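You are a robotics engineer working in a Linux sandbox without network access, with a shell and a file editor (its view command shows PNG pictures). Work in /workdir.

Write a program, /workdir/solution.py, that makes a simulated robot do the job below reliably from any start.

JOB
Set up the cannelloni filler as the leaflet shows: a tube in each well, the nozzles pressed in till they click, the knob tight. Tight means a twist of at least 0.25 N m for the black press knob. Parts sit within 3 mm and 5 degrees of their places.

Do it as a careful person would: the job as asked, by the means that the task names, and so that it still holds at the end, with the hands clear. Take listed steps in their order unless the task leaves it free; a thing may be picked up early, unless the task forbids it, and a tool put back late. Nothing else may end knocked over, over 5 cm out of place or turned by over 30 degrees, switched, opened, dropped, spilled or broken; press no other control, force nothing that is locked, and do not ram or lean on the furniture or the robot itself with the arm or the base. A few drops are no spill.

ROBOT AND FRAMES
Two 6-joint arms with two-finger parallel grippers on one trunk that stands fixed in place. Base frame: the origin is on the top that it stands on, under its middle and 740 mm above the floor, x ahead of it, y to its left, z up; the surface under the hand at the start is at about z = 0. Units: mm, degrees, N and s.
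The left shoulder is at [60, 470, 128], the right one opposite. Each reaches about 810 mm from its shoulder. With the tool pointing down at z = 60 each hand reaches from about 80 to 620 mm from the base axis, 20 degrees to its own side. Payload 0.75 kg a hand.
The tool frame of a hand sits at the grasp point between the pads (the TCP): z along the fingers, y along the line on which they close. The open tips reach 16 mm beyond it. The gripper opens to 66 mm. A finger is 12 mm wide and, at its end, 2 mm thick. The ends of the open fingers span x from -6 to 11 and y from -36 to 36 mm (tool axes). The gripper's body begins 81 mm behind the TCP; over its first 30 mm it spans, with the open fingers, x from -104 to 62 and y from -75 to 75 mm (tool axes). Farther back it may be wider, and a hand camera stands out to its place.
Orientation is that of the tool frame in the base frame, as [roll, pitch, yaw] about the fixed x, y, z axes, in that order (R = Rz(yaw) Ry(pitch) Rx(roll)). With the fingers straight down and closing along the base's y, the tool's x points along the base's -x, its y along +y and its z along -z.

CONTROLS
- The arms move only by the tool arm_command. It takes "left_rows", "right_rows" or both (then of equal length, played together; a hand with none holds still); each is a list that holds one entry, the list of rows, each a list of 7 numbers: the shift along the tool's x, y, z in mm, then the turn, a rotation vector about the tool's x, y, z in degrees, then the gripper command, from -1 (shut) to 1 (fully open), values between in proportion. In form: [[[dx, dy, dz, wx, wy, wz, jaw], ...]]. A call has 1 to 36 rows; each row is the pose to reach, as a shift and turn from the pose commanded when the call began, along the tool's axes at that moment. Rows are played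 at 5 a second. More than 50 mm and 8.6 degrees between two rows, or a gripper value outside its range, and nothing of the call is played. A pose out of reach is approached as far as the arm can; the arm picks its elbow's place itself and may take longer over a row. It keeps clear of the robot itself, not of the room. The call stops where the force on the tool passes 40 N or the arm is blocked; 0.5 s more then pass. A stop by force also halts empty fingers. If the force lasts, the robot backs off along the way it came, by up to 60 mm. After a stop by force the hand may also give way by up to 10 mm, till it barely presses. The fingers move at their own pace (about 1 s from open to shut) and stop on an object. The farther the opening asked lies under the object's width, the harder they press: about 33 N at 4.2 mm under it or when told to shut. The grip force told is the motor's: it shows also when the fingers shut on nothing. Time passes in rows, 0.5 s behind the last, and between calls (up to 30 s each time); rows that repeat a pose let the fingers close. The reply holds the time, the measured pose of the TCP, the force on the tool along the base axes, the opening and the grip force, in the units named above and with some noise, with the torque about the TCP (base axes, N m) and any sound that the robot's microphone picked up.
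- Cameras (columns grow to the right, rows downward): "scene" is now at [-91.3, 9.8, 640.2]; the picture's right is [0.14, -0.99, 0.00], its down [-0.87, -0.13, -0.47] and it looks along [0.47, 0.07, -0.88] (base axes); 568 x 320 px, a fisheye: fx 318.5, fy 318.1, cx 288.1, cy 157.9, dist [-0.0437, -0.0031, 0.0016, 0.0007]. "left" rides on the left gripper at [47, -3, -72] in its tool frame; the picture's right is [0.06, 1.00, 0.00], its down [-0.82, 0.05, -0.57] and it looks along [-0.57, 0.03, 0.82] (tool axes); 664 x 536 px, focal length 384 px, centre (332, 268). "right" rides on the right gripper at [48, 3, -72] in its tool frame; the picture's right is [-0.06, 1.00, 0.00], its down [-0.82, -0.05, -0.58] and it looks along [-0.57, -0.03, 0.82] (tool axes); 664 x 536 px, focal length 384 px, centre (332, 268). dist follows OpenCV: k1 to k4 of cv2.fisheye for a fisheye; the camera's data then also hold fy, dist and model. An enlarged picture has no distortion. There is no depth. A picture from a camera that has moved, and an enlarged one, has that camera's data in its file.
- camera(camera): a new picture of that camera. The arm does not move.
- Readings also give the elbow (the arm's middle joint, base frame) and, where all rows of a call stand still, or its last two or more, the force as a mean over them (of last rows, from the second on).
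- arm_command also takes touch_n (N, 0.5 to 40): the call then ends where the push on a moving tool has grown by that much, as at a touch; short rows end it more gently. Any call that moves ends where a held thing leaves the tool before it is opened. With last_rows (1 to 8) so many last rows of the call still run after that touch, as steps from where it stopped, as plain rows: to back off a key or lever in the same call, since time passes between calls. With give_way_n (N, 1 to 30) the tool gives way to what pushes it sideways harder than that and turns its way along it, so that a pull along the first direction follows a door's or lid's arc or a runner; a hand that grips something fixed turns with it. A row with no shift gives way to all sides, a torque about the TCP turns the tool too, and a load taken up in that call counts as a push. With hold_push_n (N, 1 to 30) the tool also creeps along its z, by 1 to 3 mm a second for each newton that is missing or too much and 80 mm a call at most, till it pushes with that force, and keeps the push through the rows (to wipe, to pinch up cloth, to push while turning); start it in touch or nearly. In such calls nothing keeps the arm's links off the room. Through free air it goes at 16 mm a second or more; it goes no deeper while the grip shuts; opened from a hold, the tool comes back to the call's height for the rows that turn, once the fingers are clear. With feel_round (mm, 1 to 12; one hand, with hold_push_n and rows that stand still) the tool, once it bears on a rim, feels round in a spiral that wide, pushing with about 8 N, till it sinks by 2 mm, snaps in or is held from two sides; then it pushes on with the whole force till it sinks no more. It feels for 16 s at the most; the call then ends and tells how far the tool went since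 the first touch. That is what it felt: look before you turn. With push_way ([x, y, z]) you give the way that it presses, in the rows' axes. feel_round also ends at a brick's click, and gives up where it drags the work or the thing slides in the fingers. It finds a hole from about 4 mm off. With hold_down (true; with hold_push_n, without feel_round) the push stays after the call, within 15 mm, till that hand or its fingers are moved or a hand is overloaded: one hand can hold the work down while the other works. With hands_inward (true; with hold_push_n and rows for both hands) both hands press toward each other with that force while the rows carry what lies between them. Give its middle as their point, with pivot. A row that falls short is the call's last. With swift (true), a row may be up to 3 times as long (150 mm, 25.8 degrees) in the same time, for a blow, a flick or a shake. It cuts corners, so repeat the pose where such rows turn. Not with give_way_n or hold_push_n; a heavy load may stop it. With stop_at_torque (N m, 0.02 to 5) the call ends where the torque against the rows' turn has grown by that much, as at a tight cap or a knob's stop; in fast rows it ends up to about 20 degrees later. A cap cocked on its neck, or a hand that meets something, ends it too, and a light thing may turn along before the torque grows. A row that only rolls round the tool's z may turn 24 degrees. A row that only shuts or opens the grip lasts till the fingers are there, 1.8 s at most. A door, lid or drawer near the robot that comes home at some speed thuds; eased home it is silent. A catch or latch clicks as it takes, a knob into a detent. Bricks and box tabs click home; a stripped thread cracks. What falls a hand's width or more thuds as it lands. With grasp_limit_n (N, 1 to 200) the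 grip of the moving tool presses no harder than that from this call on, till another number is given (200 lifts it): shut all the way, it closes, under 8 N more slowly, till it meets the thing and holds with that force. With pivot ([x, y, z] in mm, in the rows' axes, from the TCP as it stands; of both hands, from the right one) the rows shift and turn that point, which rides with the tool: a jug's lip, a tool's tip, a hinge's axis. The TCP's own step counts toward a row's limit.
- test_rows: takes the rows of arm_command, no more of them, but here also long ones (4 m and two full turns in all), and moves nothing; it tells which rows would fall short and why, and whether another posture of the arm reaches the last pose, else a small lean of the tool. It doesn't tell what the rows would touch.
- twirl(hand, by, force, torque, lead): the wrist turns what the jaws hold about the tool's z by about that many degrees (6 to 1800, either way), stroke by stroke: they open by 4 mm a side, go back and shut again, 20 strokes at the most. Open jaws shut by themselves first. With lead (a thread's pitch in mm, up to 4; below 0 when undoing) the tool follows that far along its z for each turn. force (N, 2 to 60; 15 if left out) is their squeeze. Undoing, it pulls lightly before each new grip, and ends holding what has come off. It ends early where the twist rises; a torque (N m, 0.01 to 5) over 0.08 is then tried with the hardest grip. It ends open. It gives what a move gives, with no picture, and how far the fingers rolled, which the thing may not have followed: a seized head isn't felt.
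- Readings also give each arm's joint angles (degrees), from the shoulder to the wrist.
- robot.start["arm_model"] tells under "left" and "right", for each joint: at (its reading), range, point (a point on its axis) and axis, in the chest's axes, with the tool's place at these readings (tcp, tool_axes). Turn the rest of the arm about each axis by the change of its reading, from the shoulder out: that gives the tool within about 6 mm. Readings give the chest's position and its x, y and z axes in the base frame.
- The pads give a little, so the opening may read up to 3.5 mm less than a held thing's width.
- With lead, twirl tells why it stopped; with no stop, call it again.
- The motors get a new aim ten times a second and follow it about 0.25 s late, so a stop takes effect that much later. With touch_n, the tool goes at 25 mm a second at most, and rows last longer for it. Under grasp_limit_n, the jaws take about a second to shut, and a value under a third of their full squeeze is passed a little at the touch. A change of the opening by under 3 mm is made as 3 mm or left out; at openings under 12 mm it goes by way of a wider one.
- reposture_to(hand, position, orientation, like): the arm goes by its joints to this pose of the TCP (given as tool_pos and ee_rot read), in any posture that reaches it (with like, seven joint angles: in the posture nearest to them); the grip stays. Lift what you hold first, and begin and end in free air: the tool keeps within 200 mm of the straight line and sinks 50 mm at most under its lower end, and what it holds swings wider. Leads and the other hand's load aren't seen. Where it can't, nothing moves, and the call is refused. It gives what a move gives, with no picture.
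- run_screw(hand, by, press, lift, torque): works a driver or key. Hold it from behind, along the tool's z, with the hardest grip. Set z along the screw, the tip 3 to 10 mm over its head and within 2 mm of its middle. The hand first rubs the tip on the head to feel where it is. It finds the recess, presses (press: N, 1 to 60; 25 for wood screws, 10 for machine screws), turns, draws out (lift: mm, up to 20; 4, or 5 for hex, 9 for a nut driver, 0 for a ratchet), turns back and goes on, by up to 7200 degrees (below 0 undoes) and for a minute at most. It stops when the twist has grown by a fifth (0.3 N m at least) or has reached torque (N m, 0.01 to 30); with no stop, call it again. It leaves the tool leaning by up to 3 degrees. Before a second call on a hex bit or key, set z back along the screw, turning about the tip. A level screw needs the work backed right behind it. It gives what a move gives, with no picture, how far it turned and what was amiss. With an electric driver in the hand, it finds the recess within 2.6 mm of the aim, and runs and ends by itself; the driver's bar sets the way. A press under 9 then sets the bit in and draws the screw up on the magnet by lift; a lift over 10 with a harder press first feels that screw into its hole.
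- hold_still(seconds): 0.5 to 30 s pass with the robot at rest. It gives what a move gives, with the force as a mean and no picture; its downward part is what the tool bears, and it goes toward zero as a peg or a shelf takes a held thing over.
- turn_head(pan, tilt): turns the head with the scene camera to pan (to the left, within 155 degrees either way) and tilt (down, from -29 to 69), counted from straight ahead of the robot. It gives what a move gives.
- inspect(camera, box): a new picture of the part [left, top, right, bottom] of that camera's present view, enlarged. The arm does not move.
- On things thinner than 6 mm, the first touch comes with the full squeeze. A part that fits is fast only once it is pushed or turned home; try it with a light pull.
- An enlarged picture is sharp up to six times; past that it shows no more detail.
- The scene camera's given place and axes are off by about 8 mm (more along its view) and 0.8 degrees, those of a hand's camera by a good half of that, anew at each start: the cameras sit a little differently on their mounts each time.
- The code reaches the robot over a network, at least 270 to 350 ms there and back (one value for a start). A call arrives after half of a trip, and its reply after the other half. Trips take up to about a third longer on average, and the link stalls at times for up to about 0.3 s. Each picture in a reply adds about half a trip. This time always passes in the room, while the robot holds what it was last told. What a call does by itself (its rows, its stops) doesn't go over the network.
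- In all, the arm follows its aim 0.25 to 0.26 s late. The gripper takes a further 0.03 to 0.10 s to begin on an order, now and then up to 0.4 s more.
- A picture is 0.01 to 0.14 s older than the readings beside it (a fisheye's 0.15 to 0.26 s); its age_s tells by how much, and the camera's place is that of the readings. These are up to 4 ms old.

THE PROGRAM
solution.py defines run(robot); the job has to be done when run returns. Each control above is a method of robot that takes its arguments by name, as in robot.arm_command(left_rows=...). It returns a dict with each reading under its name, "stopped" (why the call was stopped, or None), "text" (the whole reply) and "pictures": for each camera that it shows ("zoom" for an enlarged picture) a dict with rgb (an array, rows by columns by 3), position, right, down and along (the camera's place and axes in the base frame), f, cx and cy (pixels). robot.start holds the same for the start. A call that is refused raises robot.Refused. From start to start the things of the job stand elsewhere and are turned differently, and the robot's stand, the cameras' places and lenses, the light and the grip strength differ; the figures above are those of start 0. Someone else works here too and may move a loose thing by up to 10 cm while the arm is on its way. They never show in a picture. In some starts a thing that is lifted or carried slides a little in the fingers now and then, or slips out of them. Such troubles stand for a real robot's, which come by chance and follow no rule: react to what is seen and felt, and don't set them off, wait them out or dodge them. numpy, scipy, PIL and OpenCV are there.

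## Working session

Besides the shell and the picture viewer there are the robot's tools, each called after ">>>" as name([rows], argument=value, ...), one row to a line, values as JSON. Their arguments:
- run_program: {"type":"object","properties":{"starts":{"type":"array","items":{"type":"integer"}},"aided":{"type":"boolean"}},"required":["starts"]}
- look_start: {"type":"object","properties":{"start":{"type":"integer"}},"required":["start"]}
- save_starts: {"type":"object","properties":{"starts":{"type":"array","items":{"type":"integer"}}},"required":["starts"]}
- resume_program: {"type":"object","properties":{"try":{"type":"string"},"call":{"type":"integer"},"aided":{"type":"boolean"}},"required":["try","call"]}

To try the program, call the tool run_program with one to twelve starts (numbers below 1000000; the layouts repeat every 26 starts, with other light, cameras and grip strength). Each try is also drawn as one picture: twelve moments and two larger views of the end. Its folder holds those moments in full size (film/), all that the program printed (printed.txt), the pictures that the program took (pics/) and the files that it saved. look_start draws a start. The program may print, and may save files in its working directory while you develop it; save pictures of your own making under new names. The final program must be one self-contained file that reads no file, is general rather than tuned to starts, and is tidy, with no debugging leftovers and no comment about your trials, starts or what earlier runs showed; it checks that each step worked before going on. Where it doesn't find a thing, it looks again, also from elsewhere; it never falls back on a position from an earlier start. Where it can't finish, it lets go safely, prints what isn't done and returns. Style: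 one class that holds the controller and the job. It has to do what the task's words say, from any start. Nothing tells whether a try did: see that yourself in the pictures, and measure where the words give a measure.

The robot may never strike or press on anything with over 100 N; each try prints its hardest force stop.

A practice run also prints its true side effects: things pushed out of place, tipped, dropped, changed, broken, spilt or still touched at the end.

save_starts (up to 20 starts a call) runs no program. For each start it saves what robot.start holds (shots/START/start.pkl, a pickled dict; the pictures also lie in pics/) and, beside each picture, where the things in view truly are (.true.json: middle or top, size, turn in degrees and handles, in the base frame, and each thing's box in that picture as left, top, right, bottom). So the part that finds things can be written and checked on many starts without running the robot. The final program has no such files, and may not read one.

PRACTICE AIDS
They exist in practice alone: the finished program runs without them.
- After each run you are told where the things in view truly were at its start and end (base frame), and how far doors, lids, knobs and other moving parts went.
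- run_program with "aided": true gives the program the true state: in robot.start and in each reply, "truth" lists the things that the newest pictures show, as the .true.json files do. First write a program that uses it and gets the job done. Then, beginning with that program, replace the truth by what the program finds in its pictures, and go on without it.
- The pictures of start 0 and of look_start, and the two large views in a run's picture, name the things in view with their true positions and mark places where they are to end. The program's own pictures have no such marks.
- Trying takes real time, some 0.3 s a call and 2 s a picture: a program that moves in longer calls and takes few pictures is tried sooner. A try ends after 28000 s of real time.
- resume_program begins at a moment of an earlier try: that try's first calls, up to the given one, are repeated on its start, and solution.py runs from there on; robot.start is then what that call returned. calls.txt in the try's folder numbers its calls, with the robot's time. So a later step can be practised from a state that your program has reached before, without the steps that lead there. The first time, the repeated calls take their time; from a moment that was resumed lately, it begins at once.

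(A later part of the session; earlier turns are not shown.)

```bash
cd /workdir && cat src/2_vision.py src/3_arm.py
```

```text
# ---- Vision: fitting the shapes' edges to the edges in a picture.

def make_view(picture, pose, blockers=()):
    """A picture with the camera's pose, and the (shape, pose) pairs that may hide things in it."""
    rgb = np.ascontiguousarray(picture['rgb'][..., :3])
    hue, saturation, value = cv2.split(cv2.cvtColor(cv2.GaussianBlur(rgb, (0, 0), 0.8), cv2.COLOR_RGB2HSV))
    green = (hue > 36) & (hue < 85) & (saturation > 45)
    red = ((hue < 9) | (hue > 168)) & (saturation > 120) & (value > 45)
    blue = (hue > 100) & (hue < 125) & (saturation > 130) & (value > 45)
    level = np.median(value[green]) if green.any() else 128
    colours = {'green': green, 'red': red, 'blue': blue, 'black': (value < 0.45 * level) & ~red & ~(green & (value > 35)),
               'pale': ((value > 0.55 * level) | (hue < 32) & (saturation > 70) & (value > 25)) & ~green & ~red & ~blue}
    return Record(rgb=rgb, image=cv2.GaussianBlur(rgb.astype(np.float32), (0, 0), 0.8), colours=colours, fields={},
                  f=picture['f'], centre=np.array([picture['cx'], picture['cy']]) - 0.5, pose=pose, blockers=list(blockers))


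def project(view, points):
    """The pixels of points, and whether each lies in the picture."""
    local = (points - view.pose[:3, 3]) @ view.pose[:3, :3]
    pixels = local[..., :2] / np.maximum(local[..., 2:], 1) * view.f + view.centre
    return pixels, ((pixels > 3) & (pixels < np.array(view.rgb.shape[1::-1]) - 4)).all(-1) & (local[..., 2] > 10)


def in_sight(view, points):
    seen = project(view, points)[1]
    for shape, pose in view.blockers:
        if seen.any() and not getattr(shape, 'clear', False):
            back = inverse(pose)
            seen[seen] = ~hides(shape, apply(back, points[seen]), apply(back, view.pose[:3, 3]), 0.8)
    return seen


def has_colour(view, colour, points, spread=1):
    mask = cv2.dilate(view.colours[colour].view(np.uint8), np.ones((spread, spread), np.uint8))
    pixels, inside = project(view, points)
    column, row = np.moveaxis(np.where(inside[..., None], pixels, 0).round().astype(int), -1, 0)
    return (mask[row, column] > 0) & inside


def outline(view, shape, pose):
    """Points with tangents, in the shape's frame, along those of its edges that the view shows."""
    eye = apply(inverse(pose), view.pose[:3, 3])
    edges = [shape.edges]
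    for x, y, z0, r0, z1, r1 in shape.cones:
        cosine = (r0 + (r1 - r0) / (z1 - z0) * (eye[Z] - z0)) / max(np.hypot(eye[X] - x, eye[Y] - y), 1e-6)
        for side in (-1, 1) if abs(cosine) < 0.95 else ():
            a = np.arctan2(eye[Y] - y, eye[X] - x) + side * np.arccos(cosine)
            ends = [(x + r * np.cos(a), y + r * np.sin(a), z) for z, r in ((z0, r0), (z1, r1))]
            edges.append(line(*ends, int(np.clip((z1 - z0) / 2.5, 3, 24))))
    edges = np.vstack(edges)
    if shape.solids.size and not getattr(shape, 'clear', False) or len(shape.hulls) == 1:
        edges = edges[~hides(shape, edges[:, :3], eye, -0.3)]
    return edges[in_sight(view, apply(pose, edges[:, :3]))]


def edge_field(view, coarseness):
    """The direction of the edges, as a double angle, in a picture made so many times smaller."""
    if coarseness not in view.fields:
        small = cv2.resize(view.image, None, fx=1 / coarseness, fy=1 / coarseness, interpolation=cv2.INTER_AREA)
        gx, gy = (cv2.Sobel(small, cv2.CV_32F, *axis) / 8 for axis in ((1, 0), (0, 1)))
        field = np.dstack([(gx * gx - gy * gy).sum(2), 2 * (gx * gy).sum(2)]) / ((gx * gx + gy * gy).sum(2) + 40)[..., None]
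        view.fields[coarseness] = np.pad(cv2.GaussianBlur(field, (0, 0), 1.0), ((1, 1), (1, 1), (0, 0)))
    return view.fields[coarseness]


def rate(view, shape, poses, blur):
    """How well the picture's edges run along the shape's, to within blur mm, for many like poses."""
    edges = outline(view, shape, poses[0])
    if len(edges) < 12:
        return np.zeros(len(poses))
    edges = edges[np.linspace(0, len(edges) - 1, min(len(edges), 110)).astype(int)].astype(np.float32)
    poses = (inverse(view.pose) @ poses).astype(np.float32)
    points, tangents = apply(poses, edges[:, :3]), edges[:, 3:] @ poses[:, :3, :3].swapaxes(1, 2)
    coarseness = 2 ** (max(0, round(2 * np.log2(blur * view.f / max(points[0, :, Z].mean(), 30) / 1.5))) / 2)
    field = edge_field(view, coarseness)
    rays = points[..., :2] / np.maximum(points[..., 2:], 1)
    dx, dy = np.moveaxis(tangents[..., :2] - rays * tangents[..., 2:], -1, 0)
    cells = ((rays * view.f + view.centre + 0.5) / coarseness + 1).astype(int)
    found = field[cells[..., 1].clip(0, field.shape[0] - 1), cells[..., 0].clip(0, field.shape[1] - 1)]
    return ((found[..., 0] * (dy * dy - dx * dx) - 2 * found[..., 1] * dx * dy) / (dx * dx + dy * dy + 1e-9)).mean(1)


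def nearest_edges(view, pixels, normals, reach):
    """How far along each normal the likeliest edge lies, and whether there is one."""
    steps = np.arange(-reach - 1, reach + 1.01, 0.5)
    profile = 0
    for aside in (-1.5, 0, 1.5):
        at = pixels[:, None] + steps[:, None] * normals[:, None] + aside * normals[:, None, ::-1] * [-1, 1]
        profile = profile + cv2.remap(view.image, at.astype(np.float32), None, cv2.INTER_LINEAR,
                                      borderMode=cv2.BORDER_REPLICATE) / 3
    slope, steps = norm(profile[:, 2:] - profile[:, :-2], axis=2), steps[1:-1]
    middle = slope[:, 1:-1]
    peaks = (middle >= slope[:, 2:]) & (middle > slope[:, :-2]) & (middle > 3.5)
    merit = peaks * np.minimum(middle, 25) * np.exp(-0.5 * (steps[1:-1] / (0.8 * reach)) ** 2)
    best, each = merit.argmax(1) + 1, np.arange(len(pixels))
    a, b, c = (slope[each, best + k] for k in (-1, 0, 1))
    return steps[best] + 0.25 * (a - c) / np.minimum(a - 2 * b + c, -1e-6), merit.max(1) > 0


def refine(view, shape, guess, frame, sigma, start=np.zeros(6), reaches=(8, 6, 5, 4, 3, 3, 2, 2)):
    """Fits a pose that differs from the guess by about sigma along and about the axes of the frame."""
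    change, weight, rest = np.array(start, float), 1 / np.square(sigma), inverse(frame) @ guess
    fit = Record(pose=guess, share=0.0, count=0, merit=0.0, change=change, information=np.zeros((6, 6)))
    for reach in reaches:
        moved = frame @ twist(change)
        pose = moved @ rest
        edges = outline(view, shape, pose)
        if len(edges) < 12:
            return fit
        points = apply(pose, edges[:, :3])
        pixels = project(view, points)[0]
        normals = (project(view, points + 0.1 * edges[:, 3:] @ pose[:3, :3].T)[0] - pixels)[:, ::-1] * [1, -1]
        normals /= norm(normals, axis=1, keepdims=True) + 1e-9
        offsets, found = nearest_edges(view, pixels, normals, reach)
        trust = found * np.clip(1 - (offsets / reach) ** 2, 0, 1) ** 2
        depth = (points - view.pose[:3, 3]) @ view.pose[:3, Z]
        pull = np.c_[normals * view.f, -(normals * (pixels - view.centre)).sum(1)] @ view.pose[:3, :3].T / depth[:, None]

        def slopes(axes, origin):
            return np.c_[pull @ axes, np.radians(np.cross(points - origin, pull)) @ axes]
        j = slopes(frame[:3, :3], moved[:3, 3])
        change += np.linalg.solve(j.T @ (j * trust[:, None]) + np.diag(weight), j.T @ (trust * offsets) - weight * change)
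    j, hits = slopes(pose[:3, :3], pose[:3, 3]), found & (abs(offsets) < 1.2)
    return Record(pose=frame @ twist(change) @ rest, share=hits.mean(), count=hits.sum(), change=change,
                  merit=hits.sum() - 0.5 * (~hits).sum() - weight @ change ** 2, information=j.T @ (j * trust[:, None]))


def locate(view, shape, guess, frame, sigma, blur=2.0, tries=2500):
    """As refine, after a search through many poses round the guess."""
    noise = np.random.default_rng(0).normal(size=(tries, 6)) * sigma
    noise[0] = 0
    rest = inverse(frame) @ guess
    scores = rate(view, shape, frame @ twist(noise) @ rest, blur)
    starts = []
    for seed in noise[np.argsort(-scores)[:8]]:
        near = seed + 0.2 * noise[:tries // 12]
        scores = rate(view, shape, frame @ twist(near) @ rest, blur / 2)
        starts.append((scores.max(), near[scores.argmax()]))
    starts = [np.zeros(6)] + [start for _, start in sorted(starts, key=lambda pair: -pair[0])[:4]]
    return max((refine(view, shape, guess, frame, sigma, start) for start in starts), key=lambda fit: fit.merit)


def resting(shape, rest, yaw=0.0):
    """The pose of a shape that lies on the table over the origin."""
    return shift(z=rest[1]) @ turn(Z, yaw) @ turn(Y, rest[0]) @ shift(*-shape.middle)


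def sightings(view, shape, rests, area, yaws=None):
    """Fits of the shape where it most likely lies on the table within the area, each with a quality."""
    spacing = 3.0 if shape.radius < 60 else 5.0
    spots = np.stack(np.meshgrid(np.arange(*area[:2], spacing), np.arange(*area[2:], spacing), [0.0]), -1).reshape(-1, 3)
    scored = []
    for rest in rests:
        period = {0: shape.spin, 180: shape.spin, 90: 180}.get(rest[0], 360)
        hub = np.array([0, 0, rest[1]]) if rest[0] else apply(resting(shape, rest), shape.marks[0])
        spread = 2 * int(view.f * (spacing + shape.spin / 8) / norm(view.pose[:3, 3])) + 3
        likely = spots[has_colour(view, shape.colour, spots + hub, spread)] if shape.radius < 60 else spots[project(view, spots)[1]]
        for yaw in np.arange(0, max(period, 1), 120 * spacing / shape.radius) if yaws is None else yaws:
            pose = resting(shape, rest, yaw)
            marks = apply(pose, shape.marks)
            near = likely[has_colour(view, shape.colour, likely[:, None] + marks[::len(marks) // 2], 5).any(1)]
            share = has_colour(view, shape.colour, near[:, None] + marks, 5).mean(1)
            keep = share > max(0.45, 0.7 * share.max(initial=0) if shape.count == 1 else 0)
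            near, share = near[keep], share[keep]
            cells = (near[:, :2] // 90) @ [1, 1000]
            for cell in np.unique(cells):
                order = np.flatnonzero(cells == cell)
                order = order[np.argsort(-share[order], kind='stable')][:300]
                poses = shift(*near[order].T) @ pose
                scores = rate(view, shape, poses, 0.7 * spacing) * share[order]
                scored += [(scores[i], poses[i]) for i in np.argsort(-scores)[:10] if scores[i] > 0.15]
    fits, taken = [], []
    for _, pose in sorted(scored, key=lambda pair: -pair[0]):
        middle = apply(pose, shape.middle)
        if len(fits) < shape.count + 3 and all(norm(middle - other) > 14 for other in taken):
            taken.append(middle)
            fits.append(refine(view, shape, pose, shift(*middle), [4, 4, 0.5, 0.2, 0.2, 10], reaches=(5, 4, 3, 3, 2, 2)))
            fits[-1].quality = quality(view, shape, fits[-1])
    return fits


def quality(view, shape, fit):
    """From 0 to 1: how well the picture's edges and colours bear a fit out."""
    marks = apply(fit.pose, shape.marks)
    marks = marks[in_sight(view, marks)]
    colour = has_colour(view, shape.colour, marks, 3).mean() if len(marks) else 0.5
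    return fit.share * colour * rate(view, shape, fit.pose[None], 0.3)[0].clip(0) ** 0.5 * min(1, fit.count / 25)


def convincing(shape):
    """The quality that a fit needs; nothing else on the table is red."""
    return 0.33 if shape.colour == 'red' else 0.45


def unexplained(view, shape):
    """The pixels of the shape's colour, less those of large known things that could be mistaken for it."""
    mask = view.colours[shape.colour].astype(np.uint8)
    for other, pose in view.blockers:
        if getattr(other, 'colour', None) == shape.colour and min(shape.radius, other.radius) > 60 and not getattr(other, 'clear', False):
            pixels = project(view, apply(pose, other.skin))[0].clip(-3000, 3000)
            cv2.fillConvexPoly(mask, cv2.convexHull(pixels.astype(np.int32)), 0)
    return mask > 0


# ---- The job.

STEPS = ('tube', 'sleeve', 'disc', 'nozzle', 'barrel', 'piston', 'knob')

# height, aside: where the pads hold the part. width: its width there. slack: how much wider the
# fingers open for it. tilts: leans of the hand from the part's axis, the best first. force: of the grip.
# seat: the height of its foot in its place. entry: the height at which it meets what guides it there.
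PARTS = {
    'tube': Record(height=76, aside=0, width=28, slack=16, tilts=(30, 22, 38, 45, 12, 55, -50), force=7, seat=12.3, entry=WELL_TOP),
    'sleeve': Record(height=87, aside=0, width=28, slack=16, tilts=(45, 50, 40, 56), force=15, seat=12.3, entry=ROD_TOP),
    'disc': Record(height=21, aside=0, width=32, slack=18, tilts=(30, 24, 35, 18), force=200, seat=108.3, entry=ROD_TOP),
    'nozzle': Record(height=37.5, aside=0, width=24, slack=14, tilts=(33, 39, 45, 52, -52), force=200, seat=88.3, entry=116.3),
    'barrel': Record(height=42, aside=69, width=4.2, slack=22, tilts=(10, 0, 20, -10, 30), force=200, seat=116.3, entry=123.3),
    'piston': Record(height=31, aside=0, width=30, slack=18, tilts=(25, 18, 32, 10), force=200, seat=138.3, entry=ROD_TOP),
    'knob': Record(height=7, aside=0, width=40, slack=16, tilts=(0,), force=20, seat=178.3, entry=ROD_TOP),
}
RELAY_TILTS = (77, 62, -77, -62, 90, -90, 45, 30, 15, 0, -15, 110, 130)
AZIMUTHS = np.arange(0, 360, 10.0)

# The joints give by SAG (degrees per N m, and at no load) and stick within FRICTION of their aim.
SAG = np.array([[0, 0.16, 0, 0.84, 0, 0], [0, 0, 0.45, 0, 0, 0]])
FRICTION = np.array([[0, 0.07, 0, 0, 0, 0], [0.12, 0.24, 0.33, 0.18, 0.26, 0.2]])
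PARKED = np.array([9.0, -5.0, 82.0, 0.0, 103.0, 9.0])
STANDOFF = 45.0


class Filler:
    """The controller of both arms, and the job that they do."""

    def __init__(self, robot):
        self.robot, self.reply = robot, robot.start
        self.arms = [Record(hand=hand, offset=np.zeros(6), stand=np.zeros(3), mount=CAMERA_MOUNT[hand], bias=np.zeros(6),
                            way=np.zeros(6), order=None, goal=None, known=False, opening=FULL_OPENING, held=None, grip=None)
                     for hand in SIDE]
        self.things = []
        self.base = None
        self.table = np.array([-60.0, 700.0, -700.0, 700.0])
        self.head_error = np.eye(4)
        self.evidence = []
        for arm in self.arms:
            self.guess_order(arm)

    # ---- Where an arm is.

    def reading(self, arm):
        """The joint angles that the motors tell."""
        pose = shift(*self.reply[arm.hand + '_tool_pos'])
        pose[:3, :3] = Rotation.from_euler('xyz', self.reply[arm.hand + '_ee_rot'], degrees=True).as_matrix()
        return backward(arm.hand, pose)

    def joints(self, arm):
        return self.reading(arm) + arm.offset

    def tool(self, arm, q=None):
        return shift(*arm.stand) @ forward(arm.hand, self.joints(arm) if q is None else q)

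    def solve(self, arm, tool):
        return backward(arm.hand, shift(*-arm.stand) @ tool)

    def width(self, arm):
        return self.reply[arm.hand + '_grip_width']

    # ---- Moving an arm.

    def order_for(self, arm, q, way):
        """The joint angles to ask for, so that soft, sticky joints that come that way end at q."""
        load = gravity_load(arm.hand, q)
        return q - arm.offset - SAG[0] * load - SAG[1] + way * (FRICTION[0] * abs(load) + FRICTION[1])

    def guess_order(self, arm):
        """Takes up the commanded pose from the readings, when it isn't known."""
        arm.goal, arm.way, arm.bias, arm.known = self.joints(arm), np.zeros(6), np.zeros(6), False
        arm.order = self.order_for(arm, arm.goal, arm.way)

    def restate_order(self, arm):
        """Makes the commanded pose known again. The hand must be in free air."""
        pose = forward(arm.hand, arm.order)
        angles = Rotation.from_matrix(pose[:3, :3]).as_euler('xyz', degrees=True)
        self.reply = self.robot.reposture_to(hand=arm.hand, position=pose[:3, 3].tolist(), orientation=angles.tolist(),
                                             like=list(self.reply[arm.hand + '_joint angles']))
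        arm.known = True

    def trim(self, arm):
        """Counts the next moves from where the arm has come to rest, not from where it was sent."""
        arm.goal = self.joints(arm)
        arm.bias = arm.order - self.order_for(arm, arm.goal, arm.way)

    def send(self, arm, orders, **options):
        """Plays joint orders as rows. A call that is stopped, or a lost part, is a setback."""
        jaw = 2 * arm.opening / FULL_OPENING - 1
        for first in range(0, len(orders), 36):
            part = orders[first:first + 36]
            steps = untwist(inverse(forward(arm.hand, arm.order)) @ forward(arm.hand, part)).round(4)
            rows = [step + [jaw] for step in steps.tolist()]
            self.reply = self.robot.arm_command(**{arm.hand + '_rows': [rows]}, **options)
            arm.order = part[-1]
            if self.reply['stopped']:
                self.guess_order(arm)
                raise RuntimeError('the %s arm was stopped: %s' % (arm.hand, self.reply['stopped']))
            if arm.held and not self.holds(arm, arm.held):
                raise RuntimeError('the %s slipped out' % arm.held.kind)

    def holds(self, arm, thing):
        width = PARTS[thing.kind].width
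        return max(width - 7, 0.6) < self.width(arm) < width + 4

    def follow(self, arm, waypoints, pace, **options):
        """Goes through joint waypoints at about pace mm a row, starting and ending gently."""
        dense = through(np.vstack([arm.goal, waypoints]), 24 if len(np.atleast_2d(waypoints)) < 6 else 3)
        poses = forward(arm.hand, dense)
        steps = untwist(inverse(poses[:-1]) @ poses[1:])
        effort = np.max([norm(steps[:, :3], axis=1), 6 * norm(steps[:, 3:], axis=1), 4 * abs(np.diff(dense, axis=0)).max(1)], 0)
        effort = np.r_[0, np.cumsum(effort + 1e-9)]
        count = int(np.ceil(effort[-1] / pace)) + 2
        speeds = np.minimum(np.minimum(np.arange(1, count + 1) / 1.5, np.arange(count, 0, -1) / 2.5), 1)
        marks = np.cumsum(speeds) / speeds.sum() * effort[-1]
        path = np.stack([np.interp(marks, effort, joint) for joint in dense.T], -1)
        ways = []
        for q in path:
            arm.way = np.where(abs(q - arm.goal) > 1e-3, np.sign(q - arm.goal), arm.way)
            arm.goal = q
            ways.append(arm.way)
        self.send(arm, self.order_for(arm, path, np.array(ways)) + arm.bias, **options)

    def glide(self, arm, tool, pace=12.0, **options):
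        """Moves the tool in a straight line."""
        start = self.tool(arm, arm.goal)
        path = self.solve(arm, start @ twist(np.linspace(0, 1, 9)[1:, None] * untwist(inverse(start) @ tool)))
        self.follow(arm, np.clip(path - arm.offset, *(JOINT_RANGE + [-3, 3]).T) + arm.offset, pace, **options)

    def nudge(self, arm, point, target, pace=4.0, **options):
        """Brings a point of the tool frame to the target with the wrist left still: it moves in jumps."""
        q = arm.goal.copy()
        for _ in range(3):
            places = apply(self.tool(arm, q + 0.01 * np.eye(4, 6, -1)), point)
            q[:3] += np.linalg.solve((places[1:] - places[0]).T / 0.01, target - places[0])
        self.follow(arm, np.where(abs(q - arm.goal) > [0.02, 0.06, 0.03, 1, 1, 1], q, arm.goal), pace, **options)

    def settle(self, arm, point, target, across=0.7, along=1.5):
        """Nudges a point of the tool frame until it is within so many mm of the target, sideways and in height."""
        for _ in range(6):
            self.trim(arm)
            error = target - apply(self.tool(arm), point)
            if norm(error[:2]) < across and abs(error[Z]) < along:
                break
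            self.nudge(arm, point, target - [0, 0, error[Z] * (abs(error[Z]) < along / 2)])
            across *= 1.1

    def set_jaws(self, arm, opening, **options):
        arm.opening = opening
        self.send(arm, np.tile(arm.order, (3, 1)), **options)

    # ---- Keeping clear of things.

    def robot_parts(self, arms):
        """The (shape, pose) pairs of the robot's stand and of the given arms."""
        parts = [(HEAD_POLE, np.eye(4))] + [(ARM_BASE, shift(*shoulder(hand)[:2])) for hand in SIDE]
        for arm in arms:
            parts += zip(ARM_LINKS, links(arm.hand, self.joints(arm)))
        return parts

    def clearance(self, arm, q, opening, loaded=False):
        """For each set of joint angles: the least gap of the arm (and its load) to all else, and the hand's lowest point."""
        _, fore, _, tool = (shift(*arm.stand) @ link for link in links(arm.hand, q))
        balls = hand_balls(opening)
        count = len(balls)
        if loaded:
            skin = apply(inverse(arm.grip), arm.held.shape.skin)
            balls = np.vstack([balls, np.c_[skin, np.zeros(len(skin))]])
        points = np.concatenate([apply(tool, balls[:, :3]), apply(fore, [(0, 0, z) for z in range(60, 300, 40)])], 1)
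        radii = np.r_[balls[:, 3], np.full(6, 36.0)]
        heights = points[..., Z] - radii
        walls = np.minimum(self.table[1] - points[..., X], np.minimum(points[..., Y] - self.table[2], self.table[3] + 60 - points[..., Y]))
        gap = np.minimum(heights, walls - radii).min(1).clip(None, 30)
        obstacles = [(thing.shape, thing.pose) for thing in self.things if thing is not arm.held]
        low, high = points.min(1) - 60, points.max(1) + 60
        for shape, pose in obstacles + self.robot_parts([other for other in self.arms if other is not arm]):
            skin = apply(pose, shape.skin)
            near = np.flatnonzero((gap > -5) & (low < skin.max(0)).all(1) & (high > skin.min(0)).all(1))
            outside = np.maximum(skin.min(0) - points[near], points[near] - skin.max(0)).max(2) - radii
            which, ball = np.nonzero(outside < gap[near, None])
            if len(which):
                np.minimum.at(gap, near[which], distance(shape, apply(inverse(pose), points[near[which], ball])) - radii[ball])
        return gap, heights[:, :count].min(1)

    def raised(self, arm, q, height):
        if not height:
            return q
        q = self.solve(arm, shift(z=height) @ self.tool(arm, q))
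        return np.clip(q - arm.offset, *JOINT_RANGE.T) + arm.offset

    def route(self, arm, end, opening):
        """Joint waypoints to the end that keep well clear of all things and above the loose ones."""
        start = arm.goal
        loose = [apply(thing.pose, thing.shape.skin)[:, Z].max() for thing in self.things
                 if thing.kind in PARTS and not thing.placed and thing is not arm.held]
        floor = max(loose + [45]) + 20
        end_gaps, end_heights = self.clearance(arm, np.array([start, end]), opening, bool(arm.held))
        lifts = sorted(((a, b) for a in (0, 35, 80, 140, 220) for b in (0, 35, 80, 140, 220)), key=sum)
        options = [[self.raised(arm, start, a), self.raised(arm, end, b)] for a, b in lifts]
        dice = np.random.default_rng(0)
        for a, b in options * 3:
            middle = self.raised(arm, (a + b) / 2 + dice.normal(size=6) * [12, 8, 12, 15, 15, 25], dice.uniform(40, 200))
            options.append([a, middle, b])
        best = (-np.inf, None)
        for vias in options:
            waypoints = np.array([start, *vias, end])
            path = through(waypoints, 16)
            gaps, heights = self.clearance(arm, path, opening, bool(arm.held))
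            along = np.r_[0, np.cumsum(4 * norm(np.diff(path, axis=0), axis=1))]
            from_ends = np.array([along, along[-1] - along])
            wanted = np.minimum((end_gaps[:, None] - 2 + 0.12 * from_ends).min(0), 22)
            above = np.minimum((end_heights[:, None] - 4 + 0.4 * from_ends).min(0), floor)
            spare = min((gaps - wanted).min(), 0.3 * (heights - above).min())
            if gaps.min() > min(end_gaps.min() - 2.5, 5) and spare > best[0]:
                best = (spare, waypoints[1:])
            if best[0] >= 0:
                break
        if best[1] is None:
            raise RuntimeError('no free way for the %s arm' % arm.hand)
        return best[1]

    def travel(self, arm, end, opening=None):
        """Takes an arm to the joint angles by a free way, after parking the other one."""
        for other in self.arms:
            if other is not arm:
                self.park(other)
        self.cross(arm, end, opening)

    def cross(self, arm, end, opening=None):
        arm.goal, arm.bias = self.joints(arm), np.zeros(6)
        waypoints = self.route(arm, end, self.width(arm) if arm.held else max(arm.opening, opening or 0))
        arm.opening = opening or arm.opening
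        self.follow(arm, waypoints, 42.0)

    def park(self, arm):
        if abs(self.reading(arm) - PARKED).max() > 3:
            self.cross(arm, PARKED + arm.offset)
        if not arm.known:
            self.restate_order(arm)
```

```bash
cd /workdir && cat src/4_see.py
```

```text
    # ---- Looking.

    def add(self, kind, pose):
        self.things.append(Record(kind=kind, shape=SHAPES[kind], pose=pose, placed=False))
        return self.things[-1]

    def count(self, kind):
        return sum(thing.kind == kind for thing in self.things)

    def without(self, view, *left_out):
        """The view with all known things but these as what may hide something."""
        others = [(thing.shape, thing.pose) for thing in self.things if not any(thing is out for out in left_out)]
        return Record(**{**vars(view), 'blockers': view.blockers + others})

    def hand_view(self, arm):
        picture = self.robot.camera(camera=arm.hand)['pictures'][arm.hand]
        tool = self.tool(arm)
        if arm.held:
            arm.held.pose = tool @ inverse(arm.grip)
        others = [other for other in self.arms if other is not arm]
        return make_view(picture, tool @ arm.mount, [(fingers(self.width(arm)), tool)] + self.robot_parts(others))

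    def head_views(self):
        """The whole table in three enlarged pictures of the head camera, with both arms out of the way."""
        for arm in self.arms:
            self.park(arm)
        if abs(np.array(self.reply['head pan, tilt']) - [0, 62]).max() > 1:
            self.reply = self.robot.turn_head(pan=0, tilt=62)
        views = []
        for left in (30, 154, 278):
            picture = self.robot.inspect(camera='scene', box=[left, 30, left + 260, 290])['pictures']['zoom']
            pose = shift(*picture['position'])
            pose[:3, :3] = np.c_[picture['right'], picture['down'], picture['along']]
            views.append(make_view(picture, self.head_error @ pose, self.robot_parts(self.arms)))
        return views

    def overlaps(self, shape, pose):
        for other, where in [(thing.shape, thing.pose) for thing in self.things] + self.robot_parts([]):
            between = inverse(where) @ pose
            if norm(apply(between, shape.centre) - other.centre) < shape.radius + other.radius:
                inner, outer = (s.centre + 0.75 * (s.skin - s.centre) for s in (shape, other))
                if min(distance(other, apply(between, inner)).min(), distance(shape, apply(inverse(between), outer)).min()) < -0.5:
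                    return True
                if norm(apply(between, shape.middle) - other.middle) < 18:
                    return True
        return False

    def discover(self, views, kinds, area=None, fallen=False):
        """Adds the things of these kinds that the views show and that aren't known yet."""
        for kind in kinds:
            shape = SHAPES[kind]
            rests = shape.rests[1:] if fallen else shape.rests[:1]
            if self.count(kind) == shape.count or not rests:
                continue
            fits = []
            for view in views:
                view = self.without(view)
                view.colours = {shape.colour: unexplained(view, shape)}
                yaws = np.arange(-9, 10, 3) if kind == 'leaflet' else None
                fits += sightings(view, shape, rests, self.table if area is None else area, yaws)
            for fit in sorted(fits, key=lambda fit: -fit.quality):
                if fit.quality > convincing(shape) and self.count(kind) < shape.count and not self.overlaps(shape, fit.pose):
                    self.add(kind, fit.pose)

    def measure_table(self, views):
        """Takes the table's extent from its colour."""
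        spots = np.stack(np.meshgrid(np.arange(-60, 1000, 10.0), np.arange(-900, 900, 10.0), [0.0]), -1)[:, :, 0]
        green = np.any([has_colour(view, 'green', spots) for view in views], 0)
        xs, ys = spots[0, green.sum(0) > 15, X], spots[green.sum(1) > 15, 0, Y]
        if len(xs) > 40 and len(ys) > 60:
            self.table = np.array([xs.min(), xs.max(), ys.min(), ys.max()])

    def refit(self, view, thing, spread):
        """Fits a thing that lies on the table, about spread mm from where it is thought to be."""
        view = self.without(view, thing)
        fit = locate(view, thing.shape, thing.pose, shift(*apply(thing.pose, thing.shape.middle)),
                     [spread, spread, 1.0, 0.4, 0.4, 2 * spread], blur=spread / 3, tries=1200)
        fit.quality = quality(view, thing.shape, fit)
        return fit

    def shown(self, view, thing):
        """The share of a thing that the view should show."""
        return in_sight(self.without(view, thing), apply(thing.pose, thing.shape.marks)).mean()

    def survey(self, views=None):
        """Forgets the loose parts that are no longer where they were, and finds all that the head camera shows."""
        views = views or self.head_views()
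        for thing in [thing for kind in STEPS for thing in self.loose(kind)]:
            telling = [view for view in views if self.shown(view, thing) > 0.6]
            fits = (self.refit(view, thing, 3) for view in telling)
            if telling and not any(fit.quality > convincing(thing.shape) and norm(fit.change[:2]) < 10 for fit in fits):
                self.forget(thing)
        kinds = ('disc', 'piston', 'barrel', 'tube', 'sleeve', 'nozzle', 'knob')
        self.discover(views, kinds)
        self.discover(views, kinds, fallen=True)
        return views

    def forget(self, thing):
        self.things = [other for other in self.things if other is not thing]

    def viewpoints(self, arm, point, ranges, gap):
        """Joint angles from which the hand camera has the point in the free upper part of its picture."""
        azimuth, tilt, lean, away = (v.ravel() for v in np.meshgrid(AZIMUTHS[::2], (5, 20, 35), (-20, 0, 20), ranges))
        tools = turn(Z, azimuth) @ turn(Y, 180 + tilt) @ turn(X, lean)
        seen = apply(tools @ arm.mount, [0, 0, 0]) + away[:, None] * ((tools @ arm.mount)[:, :3, :3] @ [0, -0.37, 0.93])
        q = self.solve(arm, shift(*(point - seen).T) @ tools)
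        q = q[joint_margin(q - arm.offset) > 4]
        gaps, heights = self.clearance(arm, q, FULL_OPENING)
        return q[(gaps > gap) & (heights > 115)]

    def search(self, kind):
        """Looks for missing parts: with the head camera, then with the hands where that one can't see."""
        views = self.survey()
        spots = np.stack(np.meshgrid(np.arange(*self.table[:2], 15), np.arange(*self.table[2:], 15), [10.0]), -1).reshape(-1, 3)
        for shape, pose in [(thing.shape, thing.pose) for thing in self.things] + self.robot_parts([]):
            spots = spots[distance(shape, apply(inverse(pose), spots)) > 8]
        spots = spots[(spots[:, X] > 0) & (np.min([norm(spots - shoulder(hand), axis=1) for hand in SIDE], 0) < 720)]
        doubt = np.where(np.any([in_sight(self.without(view), spots) for view in views], 0), 0.01, 1.0)
        doubt /= 1 + (norm(spots - self.base.pose[:3, 3], axis=1) / 200) ** 2
        for _ in range(14):
            if self.loose(kind) or not doubt.any():
                return
            best = spots[np.argmax([doubt[norm(spots - spot, axis=1) < 70].sum() * (d > 0) for spot, d in zip(spots, doubt)])]
            options = [(arm, q) for arm in self.arms for q in self.viewpoints(arm, best, (220, 300), 20)]
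            if options:
                arm, q = max(options, key=lambda option: self.prospect(*option, spots, doubt))
                self.travel(arm, q, FULL_OPENING)
                view = self.hand_view(arm)
                self.discover([view], STEPS)
                self.discover([view], STEPS, fallen=True)
                doubt[in_sight(self.without(view), spots)] *= 0.02
            doubt[norm(spots - best, axis=1) < 40] *= 0.1

    def prospect(self, arm, q, spots, doubt):
        """How much doubt about the spots a picture from these joint angles would settle."""
        tool = self.tool(arm, q)
        view = Record(pose=tool @ arm.mount, f=384, centre=np.array([332, 268]), rgb=np.empty((330, 664, 0)), blockers=[])
        likely = np.argsort(-doubt)[:120]
        return doubt[likely][in_sight(self.without(view), spots[likely])].sum()

    def loose(self, kind):
        return [thing for thing in self.things if thing.kind == kind and not thing.placed]

    # ---- Calibration.

    def note(self, arm, view, fit, of_base):
        """Keeps a measured pose of the base or of the fingers for the calibration."""
        floor = np.diag(1 / np.square([0.4, 0.4, 0.5, 0.15, 0.15, 0.15]))
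        values, vectors = np.linalg.eigh(floor - floor @ np.linalg.solve(floor + fit.information, floor))
        self.evidence.append(Record(arm=arm, reading=self.reading(arm), seen=inverse(view.pose) @ fit.pose, of_base=of_base,
                                    weight=(vectors * np.sqrt(values.clip(0))).T))

    def calibrate(self):
        """Fits the base's place and each arm's joint offsets, stand and camera mount to the evidence."""
        groups = [(arm, [e for e in self.evidence if e.arm is arm]) for arm in self.arms]
        groups = [(arm, group) for arm, group in groups if group]
        prior = np.r_[20, 20, 5, np.tile([1, 0.8, 0.8, 3, 3, 3, 1, 1, 1, 3, 2, 4.3, 0.4, 0.4, 0.4], 2)]
        first = self.first_base

        def adopt(x):
            self.base.pose = shift(*x[:2]) @ first @ turn(Z, x[2])
            for arm, values in zip(self.arms, x[3:].reshape(2, 15)):
                arm.offset, arm.stand, arm.mount = values[:6], values[6:9], CAMERA_MOUNT[arm.hand] @ twist(values[9:])

        def misfit(x):
            adopt(x)
            errors = []
            for arm, group in groups:
                base = inverse(self.tool(arm, np.array([e.reading for e in group]) + arm.offset)) @ self.base.pose
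                wanted = inverse(arm.mount) @ np.where([[[e.of_base]] for e in group], base, np.eye(4))
                gaps = untwist(inverse(np.array([e.seen for e in group])) @ wanted)
                errors.append((np.array([e.weight for e in group]) @ gaps[..., None])[..., 0])
            return np.vstack(errors)

        before = [arm.offset.copy() for arm in self.arms]
        x, trust = np.zeros(33), 1.0
        for _ in range(7 if groups else 0):
            errors = misfit(x)
            slopes = np.array([(trust * (misfit(x + 0.01 * unit) - errors)).ravel() / 0.01 for unit in np.eye(33)])
            x -= np.linalg.solve(slopes @ slopes.T + np.diag(prior ** -2), slopes @ (trust * errors).ravel() + x / prior ** 2)
            trust = (1 + (norm(misfit(x), axis=1, keepdims=True) / 6) ** 2) ** -0.5
        adopt(x)
        for arm, offset in zip(self.arms, before):
            arm.goal = arm.goal + arm.offset - offset

    def calibrate_arm(self, arm):
        """Looks at the base from several postures; the first pictures also show where the fingers are."""
        options = self.viewpoints(arm, apply(self.base.pose, [0, 0, 20]), (230, 300), 28)
        spread = options * [1, 1, 0.7, 1, 1.3, 0.5]
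        chosen = [np.argmin(norm(spread - spread.mean(0), axis=1))]
        while len(chosen) < 10:
            chosen.append(np.argmax(norm(spread[:, None] - spread[chosen], axis=2).min(1)))
        chosen[1:6] = sorted(chosen[1:6], key=lambda i: options[i, 5])
        good, finger_views = 0, 0
        for q in options[chosen]:
            self.travel(arm, q, FULL_OPENING)
            view = self.hand_view(arm)
            fit = locate(self.without(view, self.base), self.base.shape, self.base.pose, view.pose,
                         np.array([9, 9, 9, 3, 3, 5]) * (1 if good < 3 else 0.5), blur=4.0, tries=6000)
            if fit.share > 0.78 and fit.count > 150:
                self.note(arm, view, fit, True)
                good += 1
            if finger_views < 3:
                view.blockers = []
                fit = locate(view, fingers(self.width(arm)), self.tool(arm), view.pose, [3, 2, 4, 0.4, 0.4, 0.4], blur=0.8)
                if fit.share > 0.75:
                    self.note(arm, view, fit, False)
                    finger_views += 1
            self.calibrate()
            if good == 6:
                return
        if good < 4:
            raise RuntimeError('the %s camera does not make out the base' % arm.hand)

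    def prepare(self):
        """Gets the arms out of the way, finds everything on the table and calibrates arms and cameras."""
        for arm in self.arms:
            self.follow(arm, [arm.goal - [0, 18, 0, 0, 0, 0], PARKED], 42.0)
            self.restate_order(arm)
        for _ in range(3):
            views = self.head_views()
            self.measure_table(views)
            self.discover(views, ('base', 'leaflet', 'block'))
            if self.count('base'):
                break
        else:
            raise RuntimeError("the filler's base is not in sight")
        self.base = next(thing for thing in self.things if thing.kind == 'base')
        self.first_base = shift(*self.base.pose[:2, 3]) @ turn(Z, untwist(self.base.pose)[5])
        self.survey(views)
        for arm in self.arms:
            self.calibrate_arm(arm)
        fits = [locate(view, self.base.shape, self.base.pose, view.pose, [8, 8, 12, 0.8, 0.8, 0.8], blur=3.0) for view in views]
        self.head_error = self.base.pose @ inverse(max(fits, key=lambda fit: fit.merit).pose)
        for view in views:
            view.pose = self.head_error @ view.pose
        self.things = [self.base]
        self.measure_table(views)
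        self.discover(views, ('leaflet', 'block'))
        self.survey(views)
```

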